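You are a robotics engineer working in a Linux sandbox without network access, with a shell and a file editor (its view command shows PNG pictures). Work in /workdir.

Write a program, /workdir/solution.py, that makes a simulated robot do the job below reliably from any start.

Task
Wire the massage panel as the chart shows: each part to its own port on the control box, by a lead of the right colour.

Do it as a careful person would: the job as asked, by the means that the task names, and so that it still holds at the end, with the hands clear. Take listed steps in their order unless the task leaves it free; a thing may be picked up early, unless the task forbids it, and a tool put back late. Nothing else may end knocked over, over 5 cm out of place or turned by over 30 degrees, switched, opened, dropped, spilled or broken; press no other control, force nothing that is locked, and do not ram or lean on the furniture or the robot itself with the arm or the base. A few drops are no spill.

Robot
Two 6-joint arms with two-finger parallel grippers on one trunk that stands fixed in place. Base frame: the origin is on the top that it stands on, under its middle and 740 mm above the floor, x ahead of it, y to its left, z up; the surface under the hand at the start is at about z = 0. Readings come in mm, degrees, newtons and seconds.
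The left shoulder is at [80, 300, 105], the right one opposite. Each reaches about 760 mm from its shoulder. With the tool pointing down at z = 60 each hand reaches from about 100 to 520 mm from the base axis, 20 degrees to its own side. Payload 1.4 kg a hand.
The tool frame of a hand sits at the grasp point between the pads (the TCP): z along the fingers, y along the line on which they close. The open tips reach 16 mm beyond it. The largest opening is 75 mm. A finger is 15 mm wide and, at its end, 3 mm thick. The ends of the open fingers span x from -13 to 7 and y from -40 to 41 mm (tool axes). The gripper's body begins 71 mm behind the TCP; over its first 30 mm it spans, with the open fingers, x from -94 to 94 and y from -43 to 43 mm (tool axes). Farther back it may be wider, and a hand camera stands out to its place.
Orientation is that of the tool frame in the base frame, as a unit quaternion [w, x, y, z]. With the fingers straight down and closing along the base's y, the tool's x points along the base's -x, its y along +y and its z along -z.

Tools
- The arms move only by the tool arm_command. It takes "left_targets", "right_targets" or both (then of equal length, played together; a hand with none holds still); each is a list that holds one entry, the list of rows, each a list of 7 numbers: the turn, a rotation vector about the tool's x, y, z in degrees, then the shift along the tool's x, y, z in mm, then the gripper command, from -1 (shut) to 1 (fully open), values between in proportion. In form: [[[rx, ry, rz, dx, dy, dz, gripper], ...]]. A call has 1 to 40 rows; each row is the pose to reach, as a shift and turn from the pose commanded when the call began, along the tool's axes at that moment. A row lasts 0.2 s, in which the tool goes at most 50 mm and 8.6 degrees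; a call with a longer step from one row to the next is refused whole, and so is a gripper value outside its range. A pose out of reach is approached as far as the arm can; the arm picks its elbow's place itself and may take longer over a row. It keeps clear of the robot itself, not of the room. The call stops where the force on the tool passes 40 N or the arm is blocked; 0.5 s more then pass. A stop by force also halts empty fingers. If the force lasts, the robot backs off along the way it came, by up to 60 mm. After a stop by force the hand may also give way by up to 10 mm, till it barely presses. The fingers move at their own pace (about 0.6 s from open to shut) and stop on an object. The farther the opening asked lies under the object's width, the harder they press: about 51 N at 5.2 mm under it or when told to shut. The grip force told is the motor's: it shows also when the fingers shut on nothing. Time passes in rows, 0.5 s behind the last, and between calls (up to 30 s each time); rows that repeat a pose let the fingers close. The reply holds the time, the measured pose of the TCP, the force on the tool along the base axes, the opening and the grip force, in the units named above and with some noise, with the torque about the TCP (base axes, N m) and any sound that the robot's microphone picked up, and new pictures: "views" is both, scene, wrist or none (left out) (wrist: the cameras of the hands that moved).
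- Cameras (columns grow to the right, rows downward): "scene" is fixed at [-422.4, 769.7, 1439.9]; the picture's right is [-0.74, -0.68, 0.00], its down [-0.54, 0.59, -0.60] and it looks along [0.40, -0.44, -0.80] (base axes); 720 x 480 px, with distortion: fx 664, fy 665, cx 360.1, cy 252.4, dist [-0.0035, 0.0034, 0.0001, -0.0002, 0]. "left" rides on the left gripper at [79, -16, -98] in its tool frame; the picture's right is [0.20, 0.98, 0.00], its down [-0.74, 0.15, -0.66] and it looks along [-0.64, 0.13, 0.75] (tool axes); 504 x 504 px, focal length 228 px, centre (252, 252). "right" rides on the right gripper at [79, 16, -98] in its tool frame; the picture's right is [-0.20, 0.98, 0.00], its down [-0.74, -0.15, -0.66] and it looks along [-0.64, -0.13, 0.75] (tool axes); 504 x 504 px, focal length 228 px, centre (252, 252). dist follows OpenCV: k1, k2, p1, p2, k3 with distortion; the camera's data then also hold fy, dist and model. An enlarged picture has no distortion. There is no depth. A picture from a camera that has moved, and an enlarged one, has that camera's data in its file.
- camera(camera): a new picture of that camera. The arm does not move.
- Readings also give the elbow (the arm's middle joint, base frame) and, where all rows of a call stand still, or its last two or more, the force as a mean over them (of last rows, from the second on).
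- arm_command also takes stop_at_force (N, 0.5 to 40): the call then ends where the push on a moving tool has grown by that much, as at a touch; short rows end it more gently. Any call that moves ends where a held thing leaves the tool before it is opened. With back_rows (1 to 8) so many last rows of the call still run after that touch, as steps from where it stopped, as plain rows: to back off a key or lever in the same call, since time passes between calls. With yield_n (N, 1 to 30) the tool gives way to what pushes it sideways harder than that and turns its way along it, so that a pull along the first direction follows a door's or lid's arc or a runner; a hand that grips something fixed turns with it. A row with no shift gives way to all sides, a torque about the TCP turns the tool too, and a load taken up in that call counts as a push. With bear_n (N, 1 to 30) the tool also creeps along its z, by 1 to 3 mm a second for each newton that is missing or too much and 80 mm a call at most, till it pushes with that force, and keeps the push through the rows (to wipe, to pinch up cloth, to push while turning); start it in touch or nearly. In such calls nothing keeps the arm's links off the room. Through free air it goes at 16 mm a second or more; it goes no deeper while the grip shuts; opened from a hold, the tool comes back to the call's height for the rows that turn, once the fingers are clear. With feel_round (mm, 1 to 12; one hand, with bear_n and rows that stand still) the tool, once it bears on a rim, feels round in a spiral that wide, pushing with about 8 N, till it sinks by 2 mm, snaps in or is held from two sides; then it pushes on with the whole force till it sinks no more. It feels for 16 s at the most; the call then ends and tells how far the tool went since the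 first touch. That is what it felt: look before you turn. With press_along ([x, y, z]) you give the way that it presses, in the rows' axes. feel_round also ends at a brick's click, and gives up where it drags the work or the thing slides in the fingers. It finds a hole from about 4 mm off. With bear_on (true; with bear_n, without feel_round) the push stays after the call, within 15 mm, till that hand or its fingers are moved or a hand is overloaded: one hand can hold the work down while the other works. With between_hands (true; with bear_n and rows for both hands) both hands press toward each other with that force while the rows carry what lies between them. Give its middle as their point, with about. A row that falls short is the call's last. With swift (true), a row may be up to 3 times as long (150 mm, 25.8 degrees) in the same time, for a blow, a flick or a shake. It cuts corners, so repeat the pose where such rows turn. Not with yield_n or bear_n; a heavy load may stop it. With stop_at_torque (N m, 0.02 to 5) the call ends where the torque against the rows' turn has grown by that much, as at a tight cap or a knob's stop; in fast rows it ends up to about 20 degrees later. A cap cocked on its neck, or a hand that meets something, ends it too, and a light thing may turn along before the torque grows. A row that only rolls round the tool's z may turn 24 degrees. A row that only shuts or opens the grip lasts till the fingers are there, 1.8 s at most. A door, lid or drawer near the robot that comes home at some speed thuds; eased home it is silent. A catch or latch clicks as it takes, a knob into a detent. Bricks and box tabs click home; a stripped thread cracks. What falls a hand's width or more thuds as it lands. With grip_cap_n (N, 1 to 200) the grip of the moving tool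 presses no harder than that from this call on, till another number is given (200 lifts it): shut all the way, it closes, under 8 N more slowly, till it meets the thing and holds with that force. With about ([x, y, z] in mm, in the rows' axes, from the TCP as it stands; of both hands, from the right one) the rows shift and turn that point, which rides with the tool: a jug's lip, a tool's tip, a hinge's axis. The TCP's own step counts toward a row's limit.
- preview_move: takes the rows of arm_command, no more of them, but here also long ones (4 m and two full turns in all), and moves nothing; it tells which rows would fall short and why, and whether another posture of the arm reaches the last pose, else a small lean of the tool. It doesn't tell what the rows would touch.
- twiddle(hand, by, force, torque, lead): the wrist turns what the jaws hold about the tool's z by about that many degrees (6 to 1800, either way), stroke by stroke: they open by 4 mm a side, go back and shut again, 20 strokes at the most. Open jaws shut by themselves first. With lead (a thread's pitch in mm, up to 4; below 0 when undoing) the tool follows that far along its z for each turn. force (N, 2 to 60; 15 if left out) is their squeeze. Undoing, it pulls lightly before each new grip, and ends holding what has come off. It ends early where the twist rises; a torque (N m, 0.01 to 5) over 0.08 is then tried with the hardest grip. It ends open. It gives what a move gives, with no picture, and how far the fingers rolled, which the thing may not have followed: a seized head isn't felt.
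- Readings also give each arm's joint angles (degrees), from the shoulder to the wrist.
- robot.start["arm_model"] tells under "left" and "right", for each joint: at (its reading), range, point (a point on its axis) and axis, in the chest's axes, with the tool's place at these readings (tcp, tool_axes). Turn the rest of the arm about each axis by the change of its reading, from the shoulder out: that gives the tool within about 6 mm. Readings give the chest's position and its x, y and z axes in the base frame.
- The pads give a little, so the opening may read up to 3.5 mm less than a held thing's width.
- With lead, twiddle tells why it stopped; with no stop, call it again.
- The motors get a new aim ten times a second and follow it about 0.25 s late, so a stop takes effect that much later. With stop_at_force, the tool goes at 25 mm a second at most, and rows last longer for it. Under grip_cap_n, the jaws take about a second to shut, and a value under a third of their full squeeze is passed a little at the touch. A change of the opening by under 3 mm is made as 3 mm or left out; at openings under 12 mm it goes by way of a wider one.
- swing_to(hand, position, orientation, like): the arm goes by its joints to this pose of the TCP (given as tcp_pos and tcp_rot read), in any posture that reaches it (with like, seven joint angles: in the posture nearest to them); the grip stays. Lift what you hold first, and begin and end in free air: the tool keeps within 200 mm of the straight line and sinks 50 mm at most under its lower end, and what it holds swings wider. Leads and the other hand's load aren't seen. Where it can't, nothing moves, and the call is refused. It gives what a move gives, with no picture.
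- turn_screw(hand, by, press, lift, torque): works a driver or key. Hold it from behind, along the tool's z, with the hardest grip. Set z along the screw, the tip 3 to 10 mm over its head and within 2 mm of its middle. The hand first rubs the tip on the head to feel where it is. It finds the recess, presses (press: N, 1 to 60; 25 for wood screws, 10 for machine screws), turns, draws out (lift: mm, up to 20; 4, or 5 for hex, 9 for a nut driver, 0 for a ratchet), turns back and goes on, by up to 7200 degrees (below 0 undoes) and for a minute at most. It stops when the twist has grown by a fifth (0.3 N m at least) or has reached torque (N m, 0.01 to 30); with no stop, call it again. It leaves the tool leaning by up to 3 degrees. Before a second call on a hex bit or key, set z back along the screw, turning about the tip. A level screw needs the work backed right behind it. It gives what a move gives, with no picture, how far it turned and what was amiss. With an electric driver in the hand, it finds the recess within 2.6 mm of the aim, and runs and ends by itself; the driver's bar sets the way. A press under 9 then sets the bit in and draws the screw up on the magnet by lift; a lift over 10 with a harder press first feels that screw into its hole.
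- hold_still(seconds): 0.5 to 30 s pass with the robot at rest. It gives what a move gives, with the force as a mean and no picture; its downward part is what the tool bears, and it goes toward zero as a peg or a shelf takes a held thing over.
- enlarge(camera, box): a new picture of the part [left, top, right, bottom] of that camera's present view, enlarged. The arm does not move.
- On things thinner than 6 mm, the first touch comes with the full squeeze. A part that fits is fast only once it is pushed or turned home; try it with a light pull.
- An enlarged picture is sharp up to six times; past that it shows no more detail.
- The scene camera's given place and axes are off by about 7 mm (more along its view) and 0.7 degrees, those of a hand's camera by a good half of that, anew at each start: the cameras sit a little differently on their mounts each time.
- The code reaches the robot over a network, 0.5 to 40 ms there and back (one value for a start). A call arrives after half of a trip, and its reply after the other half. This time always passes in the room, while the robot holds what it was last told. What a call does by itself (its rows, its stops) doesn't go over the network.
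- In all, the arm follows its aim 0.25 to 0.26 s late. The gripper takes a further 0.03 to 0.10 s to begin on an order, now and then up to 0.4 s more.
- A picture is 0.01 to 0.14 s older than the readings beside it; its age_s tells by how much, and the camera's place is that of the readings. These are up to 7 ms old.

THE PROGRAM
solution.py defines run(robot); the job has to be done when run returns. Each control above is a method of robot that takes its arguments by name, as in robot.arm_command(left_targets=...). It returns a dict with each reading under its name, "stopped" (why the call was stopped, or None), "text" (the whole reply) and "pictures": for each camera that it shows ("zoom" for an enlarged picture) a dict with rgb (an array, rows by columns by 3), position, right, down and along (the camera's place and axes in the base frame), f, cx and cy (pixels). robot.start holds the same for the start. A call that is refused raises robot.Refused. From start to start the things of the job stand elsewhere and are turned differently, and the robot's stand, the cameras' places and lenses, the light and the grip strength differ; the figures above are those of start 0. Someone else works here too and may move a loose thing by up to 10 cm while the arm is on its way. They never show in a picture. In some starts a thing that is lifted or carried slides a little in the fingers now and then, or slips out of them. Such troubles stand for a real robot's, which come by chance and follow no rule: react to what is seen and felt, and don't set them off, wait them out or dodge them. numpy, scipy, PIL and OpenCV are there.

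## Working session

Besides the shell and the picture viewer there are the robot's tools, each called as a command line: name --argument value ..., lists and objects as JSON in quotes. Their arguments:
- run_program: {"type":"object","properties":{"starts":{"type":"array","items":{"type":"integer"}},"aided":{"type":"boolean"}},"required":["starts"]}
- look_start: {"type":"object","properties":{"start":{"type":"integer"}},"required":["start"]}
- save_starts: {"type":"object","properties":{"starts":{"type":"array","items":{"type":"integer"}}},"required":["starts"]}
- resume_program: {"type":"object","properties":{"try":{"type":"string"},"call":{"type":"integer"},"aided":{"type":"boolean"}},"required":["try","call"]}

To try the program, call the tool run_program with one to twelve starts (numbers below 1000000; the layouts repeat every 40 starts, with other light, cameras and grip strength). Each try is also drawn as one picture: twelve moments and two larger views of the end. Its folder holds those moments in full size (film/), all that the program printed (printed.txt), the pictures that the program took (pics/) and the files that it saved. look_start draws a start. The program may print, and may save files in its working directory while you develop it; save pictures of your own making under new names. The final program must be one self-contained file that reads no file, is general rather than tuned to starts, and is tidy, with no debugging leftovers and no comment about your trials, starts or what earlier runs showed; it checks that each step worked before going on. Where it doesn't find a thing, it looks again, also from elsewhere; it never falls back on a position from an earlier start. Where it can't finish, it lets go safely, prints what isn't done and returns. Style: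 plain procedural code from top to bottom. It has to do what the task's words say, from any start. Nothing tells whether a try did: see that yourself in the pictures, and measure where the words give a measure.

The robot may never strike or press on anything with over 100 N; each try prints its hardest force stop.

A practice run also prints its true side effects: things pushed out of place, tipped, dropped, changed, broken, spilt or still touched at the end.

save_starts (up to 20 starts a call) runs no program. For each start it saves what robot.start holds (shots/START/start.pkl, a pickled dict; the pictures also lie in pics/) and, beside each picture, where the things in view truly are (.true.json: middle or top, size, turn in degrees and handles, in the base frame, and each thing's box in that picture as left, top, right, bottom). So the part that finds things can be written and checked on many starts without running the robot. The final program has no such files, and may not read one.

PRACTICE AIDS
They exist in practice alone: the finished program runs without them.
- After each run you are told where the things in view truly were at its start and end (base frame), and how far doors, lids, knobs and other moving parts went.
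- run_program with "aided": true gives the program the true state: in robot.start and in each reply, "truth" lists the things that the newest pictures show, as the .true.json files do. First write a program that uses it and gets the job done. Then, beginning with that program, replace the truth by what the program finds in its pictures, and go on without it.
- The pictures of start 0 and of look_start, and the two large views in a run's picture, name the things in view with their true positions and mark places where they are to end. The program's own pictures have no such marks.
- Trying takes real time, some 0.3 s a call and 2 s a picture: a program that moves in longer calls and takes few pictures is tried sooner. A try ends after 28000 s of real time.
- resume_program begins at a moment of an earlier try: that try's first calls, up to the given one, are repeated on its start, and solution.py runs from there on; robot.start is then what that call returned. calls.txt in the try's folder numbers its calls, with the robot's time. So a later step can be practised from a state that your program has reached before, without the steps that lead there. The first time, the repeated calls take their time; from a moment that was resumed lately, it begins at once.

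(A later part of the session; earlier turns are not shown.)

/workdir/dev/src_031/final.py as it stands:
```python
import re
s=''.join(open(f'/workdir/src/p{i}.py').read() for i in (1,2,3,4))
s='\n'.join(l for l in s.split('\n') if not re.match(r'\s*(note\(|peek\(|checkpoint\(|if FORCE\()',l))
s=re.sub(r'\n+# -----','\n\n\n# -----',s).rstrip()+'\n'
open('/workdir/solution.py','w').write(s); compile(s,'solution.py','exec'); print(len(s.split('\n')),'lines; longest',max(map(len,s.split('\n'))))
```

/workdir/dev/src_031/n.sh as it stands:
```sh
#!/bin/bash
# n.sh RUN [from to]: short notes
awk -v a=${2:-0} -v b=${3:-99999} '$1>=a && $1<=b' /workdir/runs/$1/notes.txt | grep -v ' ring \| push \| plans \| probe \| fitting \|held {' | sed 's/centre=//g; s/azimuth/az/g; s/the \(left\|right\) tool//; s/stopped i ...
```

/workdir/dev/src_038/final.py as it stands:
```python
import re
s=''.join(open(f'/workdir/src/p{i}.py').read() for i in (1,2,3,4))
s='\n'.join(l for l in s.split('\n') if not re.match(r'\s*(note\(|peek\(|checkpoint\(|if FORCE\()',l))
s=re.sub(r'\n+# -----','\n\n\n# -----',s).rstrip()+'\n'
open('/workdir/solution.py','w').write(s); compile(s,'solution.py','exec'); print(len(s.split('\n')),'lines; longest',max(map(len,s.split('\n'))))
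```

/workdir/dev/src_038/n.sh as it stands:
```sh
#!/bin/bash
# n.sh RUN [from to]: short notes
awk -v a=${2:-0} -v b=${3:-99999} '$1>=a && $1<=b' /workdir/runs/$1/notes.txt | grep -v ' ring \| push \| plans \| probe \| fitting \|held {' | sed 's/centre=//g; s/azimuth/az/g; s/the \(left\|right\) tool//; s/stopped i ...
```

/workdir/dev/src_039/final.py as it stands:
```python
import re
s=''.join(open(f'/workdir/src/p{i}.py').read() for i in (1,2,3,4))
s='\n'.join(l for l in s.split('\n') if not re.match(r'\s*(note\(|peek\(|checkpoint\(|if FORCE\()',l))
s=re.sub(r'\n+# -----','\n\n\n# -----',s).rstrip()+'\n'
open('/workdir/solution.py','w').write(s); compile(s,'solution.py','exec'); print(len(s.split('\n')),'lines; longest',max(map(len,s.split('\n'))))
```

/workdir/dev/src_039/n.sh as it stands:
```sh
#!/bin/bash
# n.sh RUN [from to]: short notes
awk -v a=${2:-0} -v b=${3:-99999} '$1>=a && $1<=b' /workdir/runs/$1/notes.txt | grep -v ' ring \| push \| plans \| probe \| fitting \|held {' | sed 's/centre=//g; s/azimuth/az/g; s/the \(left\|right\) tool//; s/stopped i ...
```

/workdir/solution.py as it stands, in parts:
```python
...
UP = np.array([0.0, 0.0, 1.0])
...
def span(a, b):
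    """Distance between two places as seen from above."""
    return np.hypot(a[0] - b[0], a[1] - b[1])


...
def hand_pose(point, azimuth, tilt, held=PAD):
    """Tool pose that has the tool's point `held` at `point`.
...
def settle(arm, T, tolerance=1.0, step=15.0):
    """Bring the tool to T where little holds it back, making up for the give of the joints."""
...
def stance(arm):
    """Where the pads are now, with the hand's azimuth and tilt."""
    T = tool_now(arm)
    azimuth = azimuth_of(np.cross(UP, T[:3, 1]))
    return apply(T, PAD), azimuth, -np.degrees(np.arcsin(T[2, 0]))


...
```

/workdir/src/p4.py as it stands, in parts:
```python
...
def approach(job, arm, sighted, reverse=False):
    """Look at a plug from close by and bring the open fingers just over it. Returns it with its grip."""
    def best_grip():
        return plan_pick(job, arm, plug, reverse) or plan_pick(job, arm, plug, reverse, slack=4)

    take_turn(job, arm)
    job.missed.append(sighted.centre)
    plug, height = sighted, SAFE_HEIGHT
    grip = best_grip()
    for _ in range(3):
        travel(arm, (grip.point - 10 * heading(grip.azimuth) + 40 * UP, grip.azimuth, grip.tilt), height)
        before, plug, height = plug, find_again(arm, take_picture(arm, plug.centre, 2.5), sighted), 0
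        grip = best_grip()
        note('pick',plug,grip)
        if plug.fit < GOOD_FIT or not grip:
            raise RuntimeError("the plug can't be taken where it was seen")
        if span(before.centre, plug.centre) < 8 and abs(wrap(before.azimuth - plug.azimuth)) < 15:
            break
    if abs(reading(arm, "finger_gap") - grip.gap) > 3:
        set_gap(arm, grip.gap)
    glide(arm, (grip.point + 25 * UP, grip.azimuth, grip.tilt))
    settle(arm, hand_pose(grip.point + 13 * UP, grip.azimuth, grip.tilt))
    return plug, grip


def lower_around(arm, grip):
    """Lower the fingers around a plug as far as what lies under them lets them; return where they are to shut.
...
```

```bash
cd /workdir/src; cp -r /workdir/src /workdir/dev/src_039; cat z.py | head -20; python3 z.py 039_start* 2>&1 | tail -5; cd ../runs; grep -c BLOCKED 039_*/notes.txt; grep -h -A3 BLOCKED 039_start29/notes.txt | cut -c1-120 | head -8; for r in 039_start13 039_start16 039_start47 039_start45; do echo $r; grep -B4 'TROUBLE' $r/notes.txt | grep -v '\[\]$' | sed 's/centre=//g; s/azimuth/az/g' | cut -c1-190 | head -18; done
```

```text
exec(open('/workdir/src/off.py').read())
for run in sys.argv[1:]:
    L=load(run); last={}; C=L[3].error[6:9]*[1,1,0]
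    for p in L:
        for t in p.truth:
            if 46<t['centre'][2]<54 and t.get('tilt',90)<12:
                s=min(SOCKETS,key=lambda s:span(s,t['centre']+C)); k=tuple(s[:2].astype(int)); z=t['centre'][2]
                if span(s,t['centre']+C)<14 and p.tag!='insert':
                    if z>=49 and last.get(k)!=z or last.get(k,0)>=49 and z<49: print(run,p.call,p.tag,k,t['name'],last.get(k),'->',z,t['tilt'])
                    last[k]=z
Traceback (most recent call last):
  File "/workdir/src/z.py", line 3, in <module>
    L=load(run); last={}; C=L[3].error[6:9]*[1,1,0]
  File "<string>", line 14, in load
FileNotFoundError: [Errno 2] No such file or directory: '/workdir/runs/039_start*/log.pkl'
039_start10/notes.txt:0
039_start104/notes.txt:0
039_start109/notes.txt:1
039_start13/notes.txt:0
039_start14/notes.txt:1
039_start16/notes.txt:0
039_start29/notes.txt:1
039_start45/notes.txt:0
039_start47/notes.txt:0
039_start48/notes.txt:0
039_start86/notes.txt:0
039_start9/notes.txt:0
164   BLOCKED
168   probe (-0.1 -0.7 -1.2) [1.9 -0.20 5.7]
170   gap 11.0 52.8
171   held {angle=72.0 ahead=5.8 fit=2.5} tilt 86.8 [90]
039_start13
382   short [n: row 2 (row 2: the arm would meet the robot's body; short by 6.0 mm and 3.0 degrees)] close_on
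382   probe (50.5 -86.0 108.3) [0.20 -0.90 -0.60]
383   short [n: row 1 (row 1: the arm would meet the robot's body; short by 11.0 mm and 8.0 degrees)] pick
384   gap 0.00 38.7
384 TROUBLE the fingers missed the plug
--
402   short [n: row 1 (row 1: the arm would meet the robot's body; short by 11.0 mm and 8.0 degrees)] move
403   short [n: row 1 (row 1: the arm would meet the robot's body; short by 13.0 mm and 8.0 degrees)] move
404   short [n: row 1 (row 1: the arm would meet the robot's body; short by 15.0 mm and 8.0 degrees)] move
405 pick {(-233.9 367.5 7.1) az=148.6 pitch=22.1 roll=0 fit=0.15} {cost=10.0 point=(-228.4 364.1 9.7) az=148.6 tilt=-25 gap=28.0 back=7}
405 TROUBLE the plug can't be taken where it was seen
--
421   short [n: row 1 (row 1: the arm would meet the robot's body; short by 12.0 mm and 7.0 degrees)] move
422   short [n: row 1 (row 1: the arm would meet the robot's body; short by 14.0 mm and 7.0 degrees)] move
423   short [n: row 1 (row 1: the arm would meet the robot's body; short by 15.0 mm and 7.0 degrees)] move
424 pick {(-233.4 360.7 6.3) az=153.8 pitch=4.3 roll=0 fit=0.22} {cost=30.0 point=(-227.1 357.6 6.8) az=163.8 tilt=-25 gap=28.0 back=7}
424 TROUBLE the plug can't be taken where it was seen
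039_start16
316   held {angle=35.0 ahead=14.8 fit=1.38} tilt 49.8 [90]
318   held {angle=36.0 ahead=14.6 fit=1.45} tilt 51.2 [90]
320   held {angle=37.0 ahead=14.0 fit=1.37} tilt 52.1 [90]
322   held {angle=36.0 ahead=14.4 fit=1.39} tilt 51.2 [90]
322 TROUBLE the plug sits badly in the fingers
--
387 ===== M2 0 t 551.5
387 plans [[left {az=110 tilt=17 cost=60.2 spot=(-10.0 -199.0 15.0)}] [right {az=180 tilt=21 cost=147.3 spot=(-10.0 -199.0 15.0)}]]
389  look left (-170.4 289.7 6.0) [{(-204.3 268.7 6.2) az=194.6 pitch=-5.5 roll=0 fit=0.81}]
391 pick {(-206.2 267.3 4.4) az=195.0 pitch=0.12 roll=0 fit=0.80} None
391 TROUBLE the plug can't be taken where it was seen
--
397 ===== M2 0 t 571.8
397 plans [[left {az=110 tilt=17 cost=60.2 spot=(-10.0 -199.0 15.0)}] [right {az=180 tilt=21 cost=147.3 spot=(-10.0 -199.0 15.0)}]]
399  look left (-170.4 289.7 6.0) [{(-204.2 268.8 6.2) az=195.2 pitch=-5.1 roll=0 fit=0.83}]
401 pick {(-206.3 267.4 4.8) az=195.2 pitch=0.08 roll=0 fit=0.81} None
401 TROUBLE the plug can't be taken where it was seen
--
039_start47
784 pick {(22.6 -221.9 7.8) az=244.1 pitch=2.1 roll=45 fit=0.79} {cost=10.0 point=(25.6 -215.6 8.0) az=244.1 tilt=-5 gap=28.0 back=7}
786 pick {(22.2 -222.5 7.6) az=243.6 pitch=0.93 roll=45 fit=0.81} {cost=10.0 point=(25.3 -216.2 7.7) az=243.6 tilt=-5 gap=28.0 back=7}
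791   probe (5.2 3.7 -0.7) [0.80 1.8 4.5]
793   gap 5.6 55.2
793 TROUBLE the fingers missed the plug
039_start45
522  look left (-10.0 199.0 15.0) [{(26.8 184.5 9.6) az=162.5 pitch=20.5 roll=0 fit=0.81}]
525  side {(26.8 184.5 9.6) az=162.5 pitch=20.5 roll=0 fit=0.81} {(18.5 191.7 18.4) az=162.5 pitch=48.8 roll=0 fit=0.50}
525 free {(26.8 184.5 9.6) az=162.5 pitch=20.5 roll=0 fit=0.81} left {wall=[(-68.5 125.1 36.0) 120 17] az=119.5 tilt=17 cost=36.9}
528 pick {(41.9 177.8 19.3) az=160.8 pitch=4.4 roll=45 fit=0.28} {cost=70.0 point=(48.4 175.5 19.8) az=140.8 tilt=15 gap=28.0 back=7}
528 TROUBLE the plug can't be taken where it was seen
```

```bash
cd /workdir/src && python3 z.py $(cd ../runs; ls -d 039_start*) 2>&1 | tail -8; ./n.sh 039_start13 355 384 | cut -c1-170 | head -24;  ./n.sh 039_start13 425 470 | grep 'DRAW\|=====\|pick\|TROUBLE' | cut -c1-170 | head; ./n.sh 039_start47 775 793 | cut -c1-200; ls ../runs/039_start47 | grep -v job
```

```text
355  look left (-170.0 290.0 6.0) [{(-226.5 363.8 5.7) az=162.6 pitch=1.00 roll=0 fit=0.70}]
357   short [n: row 3 (row 3: the arm would meet the robot's body; short by 19.0 mm and 9.0 degrees)] travel
358   short [n: row 1 (row 1: the arm would meet the robot's body; short by 12.0 mm and 8.0 degrees)] glide
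359   short [n: row 1 (row 1: the arm would meet the robot's body; short by 10.0 mm and 8.0 degrees)] move
360   short [n: row 1 (row 1: the arm would meet the robot's body; short by 10.0 mm and 8.0 degrees)] move
361   short [n: row 1 (row 1: the arm would meet the robot's body; short by 11.0 mm and 8.0 degrees)] move
362   short [n: row 1 (row 1: the arm would meet the robot's body; short by 11.0 mm and 8.0 degrees)] move
363 pick {(-225.9 364.1 5.9) az=161.6 pitch=3.0 roll=0 fit=0.77} {cost=0.00 point=(-219.2 361.9 6.3) az=161.6 tilt=-15 gap=28.0 back=7}
364   short [n: row 1 (row 1: the arm would meet the robot's body; short by 2.0 mm and 5.0 degrees)] approach
365   short [n: row 1 (row 1: the arm would meet the robot's body; short by 5.0 mm and 7.0 degrees)] glide
366   short [n: row 1 (row 1: the arm would meet the robot's body; short by 9.0 mm and 8.0 degrees)] move
367   short [n: row 1 (row 1: the arm would meet the robot's body; short by 8.0 mm and 7.0 degrees)] move
368   short [n: row 1 (row 1: the arm would meet the robot's body; short by 11.0 mm and 8.0 degrees)] move
369   short [n: row 1 (row 1: the arm would meet the robot's body; short by 10.0 mm and 7.0 degrees)] move
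370   short [n: row 1 (row 1: the arm would meet the robot's body; short by 10.0 mm and 7.0 degrees)] move
371   short [n: row 1 (row 1: the arm would meet the robot's body; short by 12.0 mm and 8.0 degrees)] move
372   short [n: row 1 (row 1: the arm would meet the robot's body; short by 11.0 mm and 7.0 degrees)] move
373   short [n: row 1 (row 1: the arm would meet the robot's body; short by 13.0 mm and 8.0 degrees)] move
374   short [n: row 1 (row 1: the arm would meet the robot's body; short by 12.0 mm and 8.0 degrees)] move
375   short [n: row 1 (row 1: the arm would meet the robot's body; short by 12.0 mm and 7.0 degrees)] move
376   short [n: row 1 (row 1: the arm would meet the robot's body; short by 14.0 mm and 8.0 degrees)] move
377   short [n: row 1 (row 1: the arm would meet the robot's body; short by 12.0 mm and 7.0 degrees)] move
378   short [n: row 1 (row 1: the arm would meet the robot's body; short by 13.0 mm and 8.0 degrees)] move
379   short [n: row 1 (row 1: the arm would meet the robot's body; short by 13.0 mm and 8.0 degrees)] approach
430 ===== M2 0 t 598.5
440 pick {(-171.8 -221.7 4.3) az=181.1 pitch=0.00 roll=0 fit=0.76} {cost=0.00 point=(-164.8 -221.5 4.3) az=181.1 tilt=-15 gap=28.0 back=7}
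776 ===== M4 1 t 1066.0
779  look right (-10.0 -263.0 15.0) [{(15.0 -225.2 17.4) az=271.8 pitch=50.8 roll=0 fit=0.76}]
781  side {(15.0 -225.2 17.4) az=271.8 pitch=50.8 roll=0 fit=0.76} {(19.7 -221.9 11.3) az=259.7 pitch=25.2 roll=45 fit=0.74}
781 free {(19.7 -221.9 11.3) az=259.7 pitch=25.2 roll=45 fit=0.74} right {wall=[(-68.5 -125.1 36.0) 240 17] az=-133.2 tilt=17 cost=21.9}
784 pick {(22.6 -221.9 7.8) az=244.1 pitch=2.1 roll=45 fit=0.79} {cost=10.0 point=(25.6 -215.6 8.0) az=244.1 tilt=-5 gap=28.0 back=7}
786 pick {(22.2 -222.5 7.6) az=243.6 pitch=0.93 roll=45 fit=0.81} {cost=10.0 point=(25.3 -216.2 7.7) az=243.6 tilt=-5 gap=28.0 back=7}
793   gap 5.6 55.2
793 TROUBLE the fingers missed the plug
calls.txt
film
film.png
log.pkl
notes.txt
pics
printed.txt
solution.py
```

View /workdir/runs/039_start13/film.png

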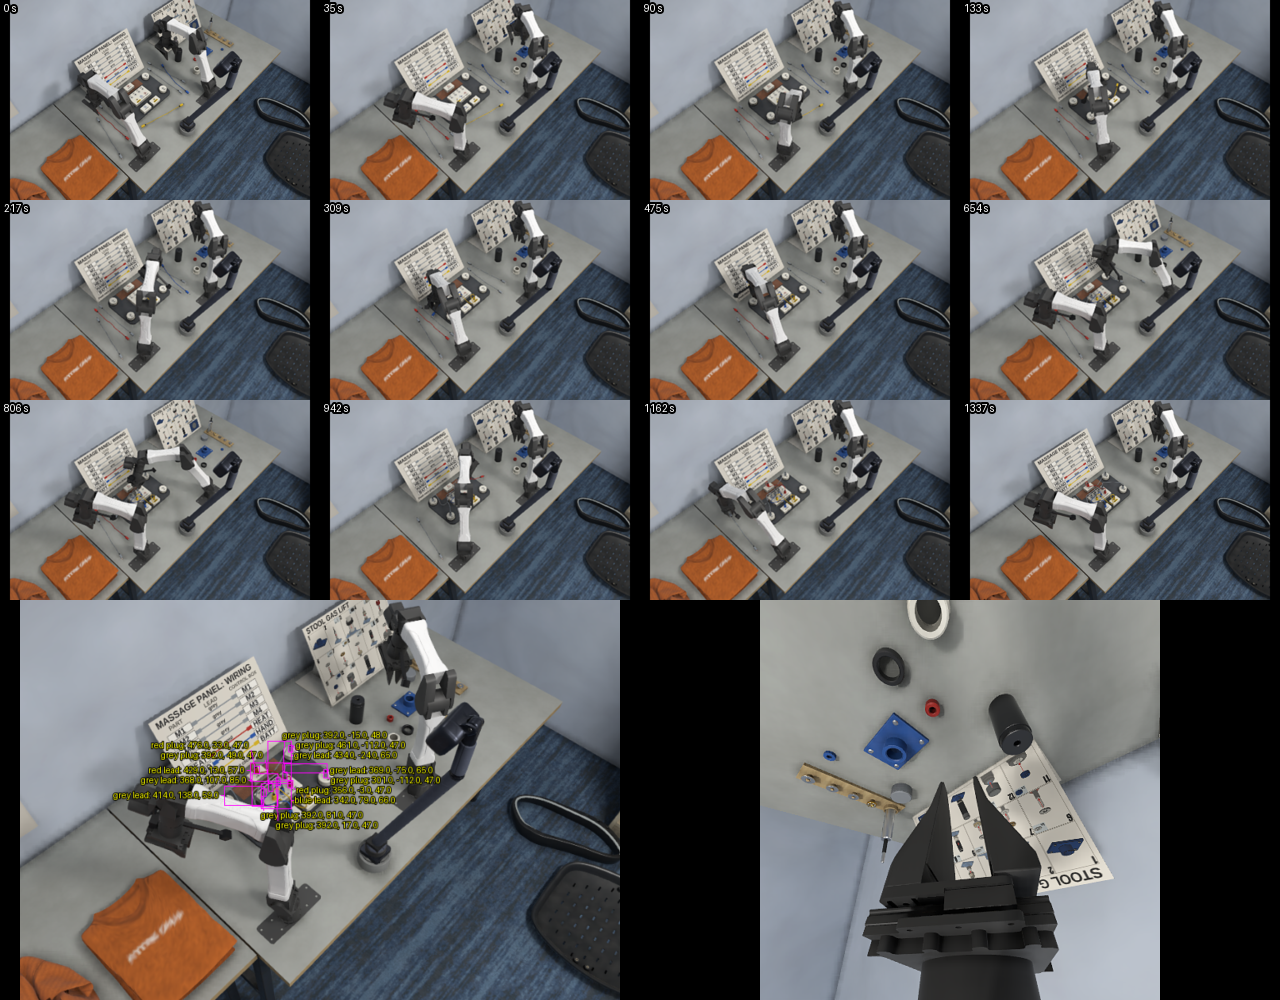

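```bash
cd /workdir/src && python3 - <<'E'
p=open('p4.py').read()
def rep(a,b):
    global p
    assert p.count(a)==1,a
    p=p.replace(a,b)
rep('''    settle(arm, hand_pose(grip.point + 13 * UP, grip.azimuth, grip.tilt))
    return plug, grip
''','''    settle(arm, hand_pose(grip.point + 13 * UP, grip.azimuth, grip.tilt))
    if span(stance(arm)[0], grip.point) > 12:
        raise RuntimeError("the hand can't get over the plug")
    return plug, grip
''')
open('p4.py','w').write(p)
E
python3 final.py; cd ..; grep -n 'note\|peek\|checkpoint\|FORCE\|pickle\|open(\|truth\|seat_check' solution.py; python3 - <<'E'
import ast,builtins,re
s=open('/workdir/solution.py').read(); t=ast.parse(s)
top={}
for n in t.body:
    if isinstance(n,ast.FunctionDef): top[n.name]=n
    elif isinstance(n,ast.Assign):
        for x in ast.walk(n.targets[0]):
            if isinstance(x,ast.Name): top[x.id]=n
    elif isinstance(n,(ast.Import,ast.ImportFrom)):
        for a in n.names: top[a.asname or a.name]=n
loads=[x.id for x in ast.walk(t) if isinstance(x,ast.Name) and isinstance(x.ctx,ast.Load)]
print('unused top',[k for k in top if k not in loads])
for f in t.body:
    if isinstance(f,ast.FunctionDef):
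        st={x.id for x in ast.walk(f) if isinstance(x,ast.Name) and isinstance(x.ctx,ast.Store)}|{a.arg for x in ast.walk(f) if isinstance(x,ast.arguments) for a in x.args+x.kwonlyargs+[y for y in (x.vararg,x.kwarg) if y]}|{x.name for x in ast.walk(f) if isinstance(x,(ast.FunctionDef,ast.ExceptHandler)) and x is not f and x.name}
        ld={x.id for x in ast.walk(f) if isinstance(x,ast.Name) and isinstance(x.ctx,ast.Load)}
        u=[v for v in st-ld if v!='_']; m=[v for v in ld-st if v not in top and not hasattr(builtins,v)]
        if u or m: print(f.name,'unused',u,'missing',m)
E
grep -n '#' solution.py | cut -c1-150
```

```text
1701 lines; longest 117
unused top ['run']
16:# The panel and its chart: lead colour, port on the box, socket on the part.
26:# The side of the panel (left 1, right -1) on which the search for a lead begins.
28:# By the side it comes from, the turn of the second yellow plug that lets the slack fall clear of the sockets.
33:# Rounded blocks as seen from above: middle, half length and width without the rounding, radius, top.
39:# The arms: link lengths, joint ranges, and the hand's shape in tool axes.
42:# The elbow is kept well bent, as a stretched arm tells forces badly.
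50:# Likely size of an arm's errors: joint zeros, place of its base, turn and shift of its camera.
52:# Heights of the pads: over the seated plugs, over the wired leads, with a whole lead hanging,
53:# and with that lead over the wired ones.
56:# The hand's least tilt while it holds a plug upright.
61:# ---------------------------------------------------------------- geometry
154:# ---------------------------------------------------------------- kinematics
251:# ---------------------------------------------------------------- moving
383:# ---------------------------------------------------------------- pictures
469:# ---------------------------------------------------------------- panel and calibration
694:# ---------------------------------------------------------------- seeing plugs
696:# A plug's place is the middle of its body (24 mm long, 12 mm square); its axis points to the pin.
699:# Body colours against the table's, as log ratios: red to blue, green to the other two.
994:# ---------------------------------------------------------------- planning
1139:# ---------------------------------------------------------------- looking for plugs
1260:# ---------------------------------------------------------------- handling a plug
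1313:            # Gripped corner to corner: come again with the hand rolled, so that the plug turns flat.
1588:# ---------------------------------------------------------------- the job
```

run_program --starts '[143,139,30,31,32,33,34,35,36,37,38,39]'

```text
start 143: the program ran to its end; ended at 1129 s after 817 calls; force stops 0; side effects: none; picture: runs/040_start143/film.png
truly, at the start (base frame, mm): grey lead middle [356.0, 606.0, 3.0]; grey plug middle [212.0, 606.0, 6.0], turned -90.0 degrees; grey plug middle [500.0, 606.0, 6.0], turned -90.0 degrees; grey lead middle [356.0, 166.0, 3.0]; grey plug middle [212.0, 166.0, 6.0], turned -90.0 degrees; grey plug middle [500.0, 166.0, 6.0], turned -90.0 degrees; grey lead middle [297.0, 705.0, 3.0]; grey plug middle [154.0, 722.0, 6.0], turned -97.0 degrees; grey plug middle [439.0, 688.0, 6.0], turned -97.0 degrees; grey lead middle [266.0, 58.0, 3.0]; grey plug middle [123.0, 62.0, 6.0], turned -92.0 degrees; grey plug middle [410.0, 54.0, 6.0], turned -92.0 degrees; red lead middle [344.0, 652.0, 3.0]; red plug middle [200.0, 650.0, 6.0], turned -89.0 degrees; red plug middle [488.0, 653.0, 6.0], turned -89.0 degrees; blue lead middle [347.0, 111.0, 3.0]
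truly, at the end (base frame, mm): grey lead middle [335.0, 435.0, 81.0]; grey plug middle [392.0, 370.0, 47.0], turned -161.0 degrees; grey plug middle [301.0, 531.0, 47.0], turned 30.0 degrees; grey lead middle [451.0, 484.0, 64.0]; grey plug middle [392.0, 434.0, 47.0], turned -177.0 degrees; grey plug middle [461.0, 531.0, 47.0], turned 46.0 degrees; grey lead middle [374.0, 271.0, 72.0]; grey plug middle [392.0, 338.0, 48.0], turned -159.0 degrees; grey plug middle [301.0, 241.0, 47.0], turned 137.0 degrees; grey lead middle [436.0, 324.0, 71.0]; grey plug middle [392.0, 402.0, 47.0], turned -159.0 degrees; grey plug middle [461.0, 242.0, 48.0], turned -168.0 degrees; red lead middle [424.0, 338.0, 86.0]; red plug middle [356.0, 350.0, 48.0], turned -169.0 degrees; red plug middle [476.0, 386.0, 47.0], turned -3.0 degrees; blue lead middle [306.0, 422.0, 64.0]
M1: the free end can't be had.
All seven parts are wired.

start 139: the program ran to its end; ended at 1125 s after 805 calls; force stops 0; side effects: none; picture: runs/040_start139/film.png
truly, at the start (base frame, mm): grey lead middle [356.0, 606.0, 3.0]; grey plug middle [212.0, 606.0, 6.0], turned -90.0 degrees; grey plug middle [500.0, 606.0, 6.0], turned -90.0 degrees; grey lead middle [364.0, 164.0, 3.0]; grey plug middle [221.0, 159.0, 6.0], turned -88.0 degrees; grey plug middle [508.0, 168.0, 6.0], turned -88.0 degrees; grey lead middle [379.0, 676.0, 3.0]; grey plug middle [236.0, 688.0, 6.0], turned -95.0 degrees; grey plug middle [522.0, 663.0, 6.0], turned -95.0 degrees; grey lead middle [434.0, 70.0, 3.0]; grey plug middle [293.0, 41.0, 6.0], turned -79.0 degrees; grey plug middle [575.0, 98.0, 6.0], turned -79.0 degrees; red lead middle [356.0, 645.0, 3.0]; red plug middle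 [212.0, 644.0, 6.0], turned -90.0 degrees; red plug middle [500.0, 644.0, 6.0], turned -90.0 degrees; blue lead middle [343.0, 97.0, 3.0]
truly, at the end (base frame, mm): grey lead middle [442.0, 331.0, 70.0]; grey plug middle [392.0, 402.0, 48.0], turned -159.0 degrees; grey plug middle [461.0, 242.0, 48.0], turned -178.0 degrees; grey lead middle [445.0, 492.0, 61.0]; grey plug middle [392.0, 434.0, 48.0], turned -167.0 degrees; grey plug middle [461.0, 531.0, 47.0], turned 46.0 degrees; grey lead middle [338.0, 436.0, 83.0]; grey plug middle [392.0, 371.0, 47.0], turned -161.0 degrees; grey plug middle [301.0, 531.0, 47.0], turned 30.0 degrees; grey lead middle [364.0, 275.0, 65.0]; grey plug middle [392.0, 338.0, 48.0], turned -159.0 degrees; grey plug middle [301.0, 242.0, 47.0], turned 136.0 degrees; red lead middle [423.0, 337.0, 86.0]; red plug middle [356.0, 350.0, 48.0], turned -169.0 degrees; red plug middle [476.0, 386.0, 48.0], turned -2.0 degrees; blue lead middle [335.0, 441.0, 74.0]
All seven parts are wired.

start 30: the program ran to its end; ended at 2743 s after 1894 calls; force stops 2, the hardest at 40 N; side effects: none; picture: runs/040_start30/film.png
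truly, at the start (base frame, mm): grey lead middle [391.0, 218.0, 3.0]; grey plug middle [248.0, 217.0, 6.0], turned -90.0 degrees; grey plug middle [535.0, 217.0, 6.0], turned -90.0 degrees; grey lead middle [391.0, -222.0, 3.0]; grey plug middle [248.0, -223.0, 6.0], turned -90.0 degrees; grey plug middle [535.0, -223.0, 6.0], turned -90.0 degrees; grey lead middle [335.0, 299.0, 3.0]; grey plug middle [200.0, 251.0, 6.0], turned -70.0 degrees; grey plug middle [471.0, 348.0, 6.0], turned -70.0 degrees; grey lead middle [388.0, -340.0, 3.0]; grey plug middle [245.0, -357.0, 6.0], turned -84.0 degrees; grey plug middle [531.0, -324.0, 6.0], turned -84.0 degrees; red lead middle [391.0, 256.0, 3.0]; red plug middle [248.0, 256.0, 6.0], turned -90.0 degrees; red plug middle [535.0, 256.0, 6.0], turned -90.0 degrees; blue lead middle [391.0, -260.0, 3.0]
truly, at the end (base frame, mm): grey lead middle [467.0, 98.0, 83.0]; grey plug middle [427.0, 46.0, 47.0], turned -28.0 degrees; grey plug middle [497.0, 142.0, 47.0], turned -3.0 degrees; grey lead middle [480.0, -54.0, 65.0]; grey plug middle [428.0, 13.0, 47.0], turned -91.0 degrees; grey plug middle [496.0, -147.0, 47.0], turned -176.0 degrees; grey lead middle [386.0, -122.0, 62.0]; grey plug middle [337.0, -147.0, 48.0], turned -133.0 degrees; grey plug middle [427.0, -51.0, 48.0], turned -70.0 degrees; grey lead middle [400.0, 73.0, 77.0]; grey plug middle [427.0, -19.0, 47.0], turned 2.0 degrees; grey plug middle [337.0, 143.0, 47.0], turned 31.0 degrees; red lead middle [464.0, -24.0, 56.0]; red plug middle [391.0, -38.0, 48.0], turned -168.0 degrees; red plug middle [512.0, -2.0, 47.0], turned 159.0 degrees; blue lead middle [376.0, 48.0, 58.0]
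M2: the plug is not in the fingers.
M2: the plug did not go in.
M2: the plug sits badly in the fingers.
M4: no grey lead is in reach.
M4: no grey lead is in reach.
M4: the plug did not go in.
M4: the plug sits badly in the fingers.
M4: stopped in row 4 (right hand): the held thing left the tool; the commanded pose is now the measured one.
M4: the free end can't be had.
M4: stopped in row 11 (right hand): the force on the tool passed its limit at 40 N (the readings are from after the stop); the commanded pose is now the measured one.
M4: stopped in row 11 (right hand): the force on the tool passed its limit at 40 N (the readings are from after the stop); the commanded pose is now the measured one.
M4: the fingers missed the plug.
M4: the hand can't get over the plug.
M4: the hand can't get over the plug.
M4: the free end can't be had.
M4: the plug did not go in.
All seven parts are wired.

start 31: the program ran to its end; ended at 1124 s after 801 calls; force stops 0; side effects: none; picture: runs/040_start31/film.png
truly, at the start (base frame, mm): grey lead middle [391.0, 218.0, 3.0]; grey plug middle [248.0, 217.0, 6.0], turned -90.0 degrees; grey plug middle [535.0, 217.0, 6.0], turned -90.0 degrees; grey lead middle [391.0, -222.0, 3.0]; grey plug middle [248.0, -223.0, 6.0], turned -90.0 degrees; grey plug middle [535.0, -223.0, 6.0], turned -90.0 degrees; grey lead middle [358.0, 295.0, 3.0]; grey plug middle [215.0, 289.0, 6.0], turned -88.0 degrees; grey plug middle [502.0, 300.0, 6.0], turned -88.0 degrees; grey lead middle [408.0, -341.0, 3.0]; grey plug middle [265.0, -333.0, 6.0], turned -93.0 degrees; grey plug middle [552.0, -349.0, 6.0], turned -93.0 degrees; red lead middle [391.0, 256.0, 3.0]; red plug middle [248.0, 256.0, 6.0], turned -90.0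 degrees; red plug middle [535.0, 256.0, 6.0], turned -90.0 degrees; blue lead middle [380.0, -262.0, 3.0]
truly, at the end (base frame, mm): grey lead middle [497.0, 83.0, 92.0]; grey plug middle [427.0, 45.0, 48.0], turned -41.0 degrees; grey plug middle [496.0, 143.0, 47.0], turned 16.0 degrees; grey lead middle [396.0, 70.0, 73.0]; grey plug middle [427.0, -19.0, 48.0], turned 1.0 degrees; grey plug middle [337.0, 142.0, 48.0], turned 30.0 degrees; grey lead middle [452.0, -71.0, 64.0]; grey plug middle [427.0, 13.0, 48.0], turned -160.0 degrees; grey plug middle [496.0, -147.0, 48.0], turned -87.0 degrees; grey lead middle [405.0, -118.0, 71.0]; grey plug middle [427.0, -51.0, 48.0], turned -151.0 degrees; grey plug middle [337.0, -147.0, 48.0], turned 137.0 degrees; red lead middle [463.0, -19.0, 59.0]; red plug middle [391.0, -38.0, 47.0], turned -169.0 degrees; red plug middle [512.0, -2.0, 47.0], turned 157.0 degrees; blue lead middle [352.0, 34.0, 71.0]
All seven parts are wired.

start 32: the program ran to its end; ended at 1137 s after 797 calls; force stops 0; side effects: none; picture: runs/040_start32/film.png
truly, at the start (base frame, mm): grey lead middle [356.0, 253.0, 3.0]; grey plug middle [212.0, 253.0, 6.0], turned -90.0 degrees; grey plug middle [500.0, 253.0, 6.0], turned -90.0 degrees; grey lead middle [356.0, -187.0, 3.0]; grey plug middle [500.0, -187.0, 6.0], turned -90.0 degrees; grey lead middle [364.0, 364.0, 3.0]; grey plug middle [224.0, 332.0, 6.0], turned -77.0 degrees; grey lead middle [324.0, -289.0, 3.0]; grey plug middle [184.0, -254.0, 6.0], turned -104.0 degrees; grey plug middle [463.0, -325.0, 6.0], turned -104.0 degrees; red lead middle [356.0, 291.0, 3.0]; red plug middle [212.0, 291.0, 6.0], turned -90.0 degrees;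 red plug middle [500.0, 291.0, 6.0], turned -90.0 degrees; blue lead middle [356.0, -225.0, 3.0]; blue plug middle [502.0, -225.0, 6.0], turned -90.0 degrees; yellow lead middle [171.0, 1.0, 3.0]
truly, at the end (base frame, mm): grey lead middle [420.0, 138.0, 80.0]; grey plug middle [392.0, 81.0, 47.0], turned -19.0 degrees; grey plug middle [461.0, 178.0, 48.0], turned -15.0 degrees; grey lead middle [356.0, 105.0, 69.0]; grey plug middle [392.0, 17.0, 47.0], turned 1.0 degrees; grey plug middle [301.0, 178.0, 47.0], turned 29.0 degrees; grey lead middle [422.0, -36.0, 55.0]; grey plug middle [392.0, 49.0, 47.0], turned -160.0 degrees; grey plug middle [461.0, -112.0, 48.0], turned -69.0 degrees; grey lead middle [377.0, -81.0, 79.0]; grey plug middle [392.0, -15.0, 47.0], turned -150.0 degrees; grey plug middle [301.0, -112.0, 48.0], turned 137.0 degrees; red lead middle [431.0, 20.0, 59.0]; red plug middle [355.0, -3.0, 48.0], turned -169.0 degrees; red plug middle [476.0, 33.0, 48.0], turned 167.0 degrees; blue lead middle [338.0, 82.0, 64.0]
All seven parts are wired.

start 33: the program ran to its end; ended at 1203 s after 864 calls; force stops 0; side effects: none; picture: runs/040_start33/film.png
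truly, at the start (base frame, mm): grey lead middle [391.0, 288.0, 3.0]; grey plug middle [248.0, 288.0, 6.0], turned -90.0 degrees; grey plug middle [535.0, 288.0, 6.0], turned -90.0 degrees; grey lead middle [391.0, -152.0, 3.0]; grey plug middle [248.0, -152.0, 6.0], turned -90.0 degrees; grey plug middle [535.0, -152.0, 6.0], turned -90.0 degrees; grey lead middle [397.0, 404.0, 3.0]; grey plug middle [255.0, 383.0, 6.0], turned -82.0 degrees; grey lead middle [401.0, -276.0, 3.0]; grey plug middle [257.0, -280.0, 6.0], turned -88.0 degrees; grey plug middle [545.0, -271.0, 6.0], turned -88.0 degrees; red lead middle [376.0, 321.0, 3.0]; red plug middle [233.0, 318.0, 6.0], turned -89.0 degrees; red plug middle [520.0, 324.0, 6.0], turned -89.0 degrees; blue lead middle [442.0, -209.0, 3.0]; blue plug middle [297.0, -192.0, 6.0], turned -97.0 degrees
truly, at the end (base frame, mm): grey lead middle [444.0, 170.0, 62.0]; grey plug middle [427.0, 116.0, 47.0], turned -9.0 degrees; grey plug middle [496.0, 213.0, 47.0], turned -6.0 degrees; grey lead middle [411.0, -43.0, 76.0]; grey plug middle [427.0, 20.0, 48.0], turned -160.0 degrees; grey plug middle [337.0, -77.0, 47.0], turned 137.0 degrees; grey lead middle [455.0, 2.0, 64.0]; grey plug middle [427.0, 84.0, 47.0], turned -161.0 degrees; grey plug middle [496.0, -77.0, 47.0], turned -106.0 degrees; grey lead middle [403.0, 140.0, 77.0]; grey plug middle [428.0, 52.0, 47.0], turned -1.0 degrees; grey plug middle [336.0, 213.0, 47.0], turned 30.0 degrees; red lead middle [469.0, 54.0, 57.0]; red plug middle [391.0, 32.0, 48.0], turned -169.0 degrees; red plug middle [511.0, 68.0, 47.0], turned 148.0 degrees; blue lead middle [373.0, 117.0, 63.0]
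BATT: the free end can't be had.
M1: the fingers missed the plug.
All seven parts are wired.

start 34: the program ran to its end; ended at 4261 s after 2863 calls; force stops 3, the hardest at 44 N; side effects: none; picture: runs/040_start34/film.png
truly, at the start (base frame, mm): grey lead middle [356.0, 253.0, 3.0]; grey plug middle [212.0, 253.0, 6.0], turned -90.0 degrees; grey plug middle [500.0, 253.0, 6.0], turned -90.0 degrees; grey lead middle [356.0, -187.0, 3.0]; grey plug middle [500.0, -187.0, 6.0], turned -90.0 degrees; grey lead middle [399.0, 359.0, 3.0]; grey plug middle [255.0, 358.0, 6.0], turned -90.0 degrees; grey plug middle [543.0, 360.0, 6.0], turned -90.0 degrees; grey lead middle [303.0, -287.0, 3.0]; grey plug middle [160.0, -296.0, 6.0], turned -87.0 degrees; grey plug middle [447.0, -279.0, 6.0], turned -87.0 degrees; red lead middle [356.0, 291.0, 3.0]; red plug middle [212.0, 291.0, 6.0], turned -90.0 degrees; red plug middle [500.0, 291.0, 6.0], turned -90.0 degrees; blue lead middle [344.0, -230.0, 3.0]; blue plug middle [198.0, -234.0, 6.0], turned -88.0 degrees
truly, at the end (base frame, mm): grey lead middle [464.0, 115.0, 69.0]; grey plug middle [441.0, 78.0, 48.0], turned -20.0 degrees; grey plug middle [512.0, 173.0, 47.0], turned -14.0 degrees; grey lead middle [479.0, 207.0, 35.0]; grey plug middle [467.0, 290.0, 8.0], turned -74.0 degrees; grey plug middle [514.0, 123.0, 25.0], turned -114.0 degrees; grey lead middle [489.0, -25.0, 74.0]; grey plug middle [504.0, -117.0, 48.0], turned -88.0 degrees; grey plug middle [440.0, 46.0, 47.0], turned -95.0 degrees; grey lead middle [404.0, -97.0, 50.0]; grey plug middle [438.0, -18.0, 48.0], turned -151.0 degrees; grey plug middle [344.0, -113.0, 47.0], turned 137.0 degrees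; red lead middle [468.0, 35.0, 69.0]; red plug middle [402.0, -5.0, 51.0], turned -165.0 degrees; red plug middle [523.0, 27.0, 48.0], turned 165.0 degrees; blue lead middle [388.0, 82.0, 67.0]
M2: the plug is not in the fingers.
M2: the plug can't be taken where it was seen.
M2: the plug can't be taken where it was seen.
M2: the plug can't be taken where it was seen.
M2: the plug can't be taken where it was seen.
M2: the plug sits badly in the fingers.
M2: the free end can't be had.
M2: the plug sits badly in the fingers.
M2: the plug did not go in.
M2: the plug did not go in.
M2: the plug can't be taken where it was seen.
M2: the fingers missed the plug.
M2: the plug did not go in.
M2: the fingers missed the plug.
M2: the plug did not go in.
M2: the plug did not go in.
M2: the plug did not go in.
M2: the plug did not go in.
M3: the fingers missed the seated plug.
M3: the fingers missed the seated plug.
M3: the fingers missed the seated plug.
M3: the fingers missed the seated plug.
M3: the fingers missed the seated plug.
M3: the fingers missed the seated plug.
M3: the fingers missed the seated plug.
M3: the fingers missed the seated plug.
M3: the fingers missed the seated plug.
M3: the fingers missed the seated plug.
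M3: the fingers missed the seated plug.
M3: the fingers missed the seated plug.
M3: the fingers missed the seated plug.
M3: the fingers missed the seated plug.
Not wired: M3.

start 35: the program ran to its end; ended at 1142 s after 795 calls; force stops 0; side effects: none; picture: runs/040_start35/film.png
truly, at the start (base frame, mm): grey lead middle [356.0, 253.0, 3.0]; grey plug middle [212.0, 253.0, 6.0], turned -90.0 degrees; grey plug middle [500.0, 253.0, 6.0], turned -90.0 degrees; grey lead middle [356.0, -187.0, 3.0]; grey plug middle [500.0, -187.0, 6.0], turned -90.0 degrees; grey lead middle [409.0, 351.0, 3.0]; grey plug middle [270.0, 386.0, 6.0], turned -104.0 degrees; grey plug middle [549.0, 316.0, 6.0], turned -104.0 degrees; grey lead middle [377.0, -278.0, 3.0]; grey plug middle [236.0, -308.0, 6.0], turned -78.0 degrees; grey plug middle [517.0, -248.0, 6.0], turned -78.0 degrees; red lead middle [343.0, 291.0, 3.0]; red plug middle [199.0, 297.0, 6.0], turned -92.0 degrees; red plug middle [487.0, 285.0, 6.0], turned -92.0 degrees; blue lead middle [356.0, -225.0, 3.0]; blue plug middle [210.0, -225.0, 6.0], turned -90.0 degrees
truly, at the end (base frame, mm): grey lead middle [408.0, 139.0, 60.0]; grey plug middle [392.0, 81.0, 48.0], turned -11.0 degrees; grey plug middle [461.0, 178.0, 47.0], turned -17.0 degrees; grey lead middle [367.0, 105.0, 75.0]; grey plug middle [392.0, 17.0, 47.0], turned -1.0 degrees; grey plug middle [301.0, 178.0, 47.0], turned 30.0 degrees; grey lead middle [423.0, -37.0, 55.0]; grey plug middle [392.0, 49.0, 47.0], turned -161.0 degrees; grey plug middle [461.0, -112.0, 47.0], turned -68.0 degrees; grey lead middle [378.0, -80.0, 78.0]; grey plug middle [392.0, -15.0, 47.0], turned -140.0 degrees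; grey plug middle [301.0, -112.0, 47.0], turned 137.0 degrees; red lead middle [431.0, 20.0, 60.0]; red plug middle [356.0, -3.0, 47.0], turned -169.0 degrees; red plug middle [476.0, 33.0, 48.0], turned 167.0 degrees; blue lead middle [334.0, 83.0, 67.0]
All seven parts are wired.

start 36: the program ran to its end; ended at 1720 s after 1082 calls; force stops 0; side effects: none; picture: runs/040_start36/film.png
truly, at the start (base frame, mm): grey lead middle [356.0, 253.0, 3.0]; grey plug middle [212.0, 253.0, 6.0], turned -90.0 degrees; grey plug middle [500.0, 253.0, 6.0], turned -90.0 degrees; grey lead middle [356.0, -187.0, 3.0]; grey plug middle [212.0, -187.0, 6.0], turned -90.0 degrees; grey plug middle [500.0, -187.0, 6.0], turned -90.0 degrees; grey lead middle [430.0, 367.0, 3.0]; grey plug middle [288.0, 345.0, 6.0], turned -81.0 degrees; grey plug middle [572.0, 390.0, 6.0], turned -81.0 degrees; grey lead middle [299.0, -247.0, 4.0]; grey plug middle [443.0, -260.0, 6.0], turned -98.0 degrees; red lead middle [356.0, 291.0, 3.0]; red plug middle [212.0, 291.0, 6.0], turned -90.0 degrees; red plug middle [500.0, 291.0, 6.0], turned -90.0 degrees; blue lead middle [375.0, -257.0, 3.0]; blue plug middle [516.0, -294.0, 6.0], turned -104.0 degrees
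truly, at the end (base frame, mm): grey lead middle [407.0, 140.0, 63.0]; grey plug middle [392.0, 81.0, 48.0], turned -10.0 degrees; grey plug middle [461.0, 178.0, 47.0], turned -16.0 degrees; grey lead middle [368.0, 105.0, 74.0]; grey plug middle [392.0, 17.0, 47.0], turned -1.0 degrees; grey plug middle [301.0, 178.0, 48.0], turned 29.0 degrees; grey lead middle [433.0, -26.0, 62.0]; grey plug middle [392.0, 49.0, 47.0], turned -161.0 degrees; grey plug middle [461.0, -112.0, 47.0], turned -158.0 degrees; grey lead middle [380.0, -83.0, 86.0]; grey plug middle [392.0, -15.0, 47.0], turned -140.0 degrees; grey plug middle [301.0, -112.0, 48.0], turned 137.0 degrees; red lead middle [427.0, 13.0, 57.0]; red plug middle [356.0, -3.0, 47.0], turned -169.0 degrees; red plug middle [476.0, 33.0, 48.0], turned 167.0 degrees; blue lead middle [342.0, 81.0, 66.0]
M4: the fingers missed the plug.
M4: the fingers missed the plug.
M4: the fingers missed the plug.
M4: no grey lead is in reach.
All seven parts are wired.

start 37: the program ran to its end; ended at 1153 s after 802 calls; force stops 0; side effects: none; picture: runs/040_start37/film.png
truly, at the start (base frame, mm): grey lead middle [356.0, 253.0, 3.0]; grey plug middle [212.0, 253.0, 6.0], turned -90.0 degrees; grey plug middle [500.0, 253.0, 6.0], turned -90.0 degrees; grey lead middle [356.0, -187.0, 3.0]; grey plug middle [500.0, -187.0, 6.0], turned -90.0 degrees; grey lead middle [424.0, 339.0, 3.0]; grey plug middle [281.0, 325.0, 6.0], turned -84.0 degrees; grey plug middle [567.0, 354.0, 6.0], turned -84.0 degrees; grey lead middle [350.0, -313.0, 3.0]; grey plug middle [207.0, -325.0, 6.0], turned -85.0 degrees; grey plug middle [493.0, -300.0, 6.0], turned -85.0 degrees; red lead middle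 [356.0, 291.0, 3.0]; red plug middle [212.0, 291.0, 6.0], turned -90.0 degrees; red plug middle [500.0, 291.0, 6.0], turned -90.0 degrees; blue lead middle [345.0, -221.0, 3.0]; blue plug middle [491.0, -224.0, 6.0], turned -91.0 degrees
truly, at the end (base frame, mm): grey lead middle [412.0, 133.0, 58.0]; grey plug middle [392.0, 81.0, 47.0], turned -19.0 degrees; grey plug middle [461.0, 178.0, 47.0], turned -16.0 degrees; grey lead middle [367.0, 104.0, 74.0]; grey plug middle [392.0, 17.0, 47.0], turned -2.0 degrees; grey plug middle [301.0, 178.0, 47.0], turned 29.0 degrees; grey lead middle [432.0, -26.0, 61.0]; grey plug middle [392.0, 49.0, 47.0], turned -161.0 degrees; grey plug middle [461.0, -112.0, 47.0], turned -158.0 degrees; grey lead middle [376.0, -80.0, 76.0]; grey plug middle [392.0, -15.0, 47.0], turned -150.0 degrees; grey plug middle [301.0, -112.0, 47.0], turned 136.0 degrees; red lead middle [429.0, 18.0, 58.0]; red plug middle [355.0, -3.0, 47.0], turned -169.0 degrees; red plug middle [476.0, 33.0, 48.0], turned 167.0 degrees; blue lead middle [339.0, 80.0, 64.0]
M1: the plug sits badly in the fingers.
All seven parts are wired.

start 38: the program ran to its end; ended at 1215 s after 843 calls; force stops 0; side effects: none; picture: runs/040_start38/film.png
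truly, at the start (base frame, mm): grey lead middle [356.0, 253.0, 3.0]; grey plug middle [500.0, 253.0, 6.0], turned -90.0 degrees; grey lead middle [356.0, -187.0, 3.0]; grey plug middle [212.0, -187.0, 6.0], turned -90.0 degrees; grey plug middle [500.0, -187.0, 6.0], turned -90.0 degrees; grey lead middle [281.0, 349.0, 3.0]; grey plug middle [137.0, 345.0, 6.0], turned -88.0 degrees; grey plug middle [425.0, 353.0, 6.0], turned -88.0 degrees; grey lead middle [391.0, -303.0, 3.0]; grey plug middle [248.0, -292.0, 6.0], turned -94.0 degrees; grey plug middle [535.0, -314.0, 6.0], turned -94.0 degrees; red lead middle [356.0, 291.0, 3.0]; red plug middle [212.0, 291.0, 6.0], turned -90.0 degrees; red plug middle [500.0, 291.0, 6.0], turned -90.0 degrees; blue lead middle [366.0, -243.0, 3.0]; blue plug middle [220.0, -228.0, 6.0], turned -96.0 degrees
truly, at the end (base frame, mm): grey lead middle [412.0, 138.0, 69.0]; grey plug middle [392.0, 81.0, 47.0], turned -19.0 degrees; grey plug middle [461.0, 178.0, 47.0], turned -14.0 degrees; grey lead middle [442.0, -19.0, 65.0]; grey plug middle [392.0, 49.0, 47.0], turned -90.0 degrees; grey plug middle [461.0, -112.0, 47.0], turned -158.0 degrees; grey lead middle [369.0, -71.0, 64.0]; grey plug middle [392.0, -15.0, 47.0], turned -159.0 degrees; grey plug middle [301.0, -112.0, 47.0], turned -133.0 degrees; grey lead middle [357.0, 105.0, 67.0]; grey plug middle [392.0, 17.0, 47.0], turned 1.0 degrees; grey plug middle [301.0, 178.0, 47.0], turned 29.0 degrees; red lead middle [428.0, 12.0, 57.0]; red plug middle [355.0, -3.0, 48.0], turned -168.0 degrees; red plug middle [476.0, 33.0, 48.0], turned 167.0 degrees; blue lead middle [341.0, 79.0, 65.0]
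All seven parts are wired.

start 39: the program ran to its end; ended at 1164 s after 811 calls; force stops 0; side effects: none; picture: runs/040_start39/film.png
truly, at the start (base frame, mm): grey lead middle [356.0, 253.0, 3.0]; grey plug middle [212.0, 253.0, 6.0], turned -90.0 degrees; grey plug middle [500.0, 253.0, 6.0], turned -90.0 degrees; grey lead middle [356.0, -187.0, 3.0]; grey plug middle [500.0, -187.0, 6.0], turned -90.0 degrees; grey lead middle [362.0, 374.0, 3.0]; grey plug middle [218.0, 373.0, 6.0], turned -90.0 degrees; grey plug middle [505.0, 375.0, 6.0], turned -90.0 degrees; grey lead middle [333.0, -292.0, 3.0]; grey plug middle [191.0, -314.0, 6.0], turned -81.0 degrees; grey plug middle [475.0, -270.0, 6.0], turned -81.0 degrees; red lead middle [356.0, 291.0, 3.0]; red plug middle [212.0, 291.0, 6.0], turned -90.0 degrees; red plug middle [500.0, 291.0, 6.0], turned -90.0 degrees; blue lead middle [356.0, -225.0, 3.0]; blue plug middle [502.0, -225.0, 6.0], turned -90.0 degrees
truly, at the end (base frame, mm): grey lead middle [408.0, 138.0, 59.0]; grey plug middle [392.0, 81.0, 47.0], turned -11.0 degrees; grey plug middle [461.0, 178.0, 47.0], turned -16.0 degrees; grey lead middle [368.0, 104.0, 77.0]; grey plug middle [392.0, 17.0, 47.0], turned -1.0 degrees; grey plug middle [301.0, 178.0, 47.0], turned 30.0 degrees; grey lead middle [413.0, -38.0, 57.0]; grey plug middle [392.0, 49.0, 47.0], turned -160.0 degrees; grey plug middle [461.0, -112.0, 47.0], turned -68.0 degrees; grey lead middle [377.0, -80.0, 72.0]; grey plug middle [392.0, -15.0, 47.0], turned -149.0 degrees; grey plug middle [302.0, -112.0, 48.0], turned 136.0 degrees; red lead middle [431.0, 17.0, 58.0]; red plug middle [355.0, -3.0, 48.0], turned -169.0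 degrees; red plug middle [476.0, 33.0, 47.0], turned 157.0 degrees; blue lead middle [326.0, 80.0, 68.0]
M2: the free end can't be had.
All seven parts are wired.
```

```bash
cd /workdir; cp solution.py dev/final_040.py; cp -r src dev/src_040; cd runs/040_start34; ls; head -5 calls.txt | cut -c1-300; wc -l calls.txt; ls pics | wc -l; cat printed.txt | head -5; ls film
```

```text
calls.txt
film
film.png
pics
printed.txt
solution.py
1 2.5 s arm_command
2 5.7 s arm_command
3 5.7 s camera
4 7.3 s arm_command
5 7.4 s camera
2863 calls.txt
1424
M2: the plug is not in the fingers.
M2: the plug can't be taken where it was seen.
M2: the plug can't be taken where it was seen.
M2: the plug can't be taken where it was seen.
M2: the plug can't be taken where it was seen.
00_0s.png
01_82s.png
02_212s.png
03_414s.png
04_700s.png
05_1070s.png
06_1466s.png
07_2223s.png
08_2596s.png
09_3032s.png
10_3729s.png
11_4261s.png
```

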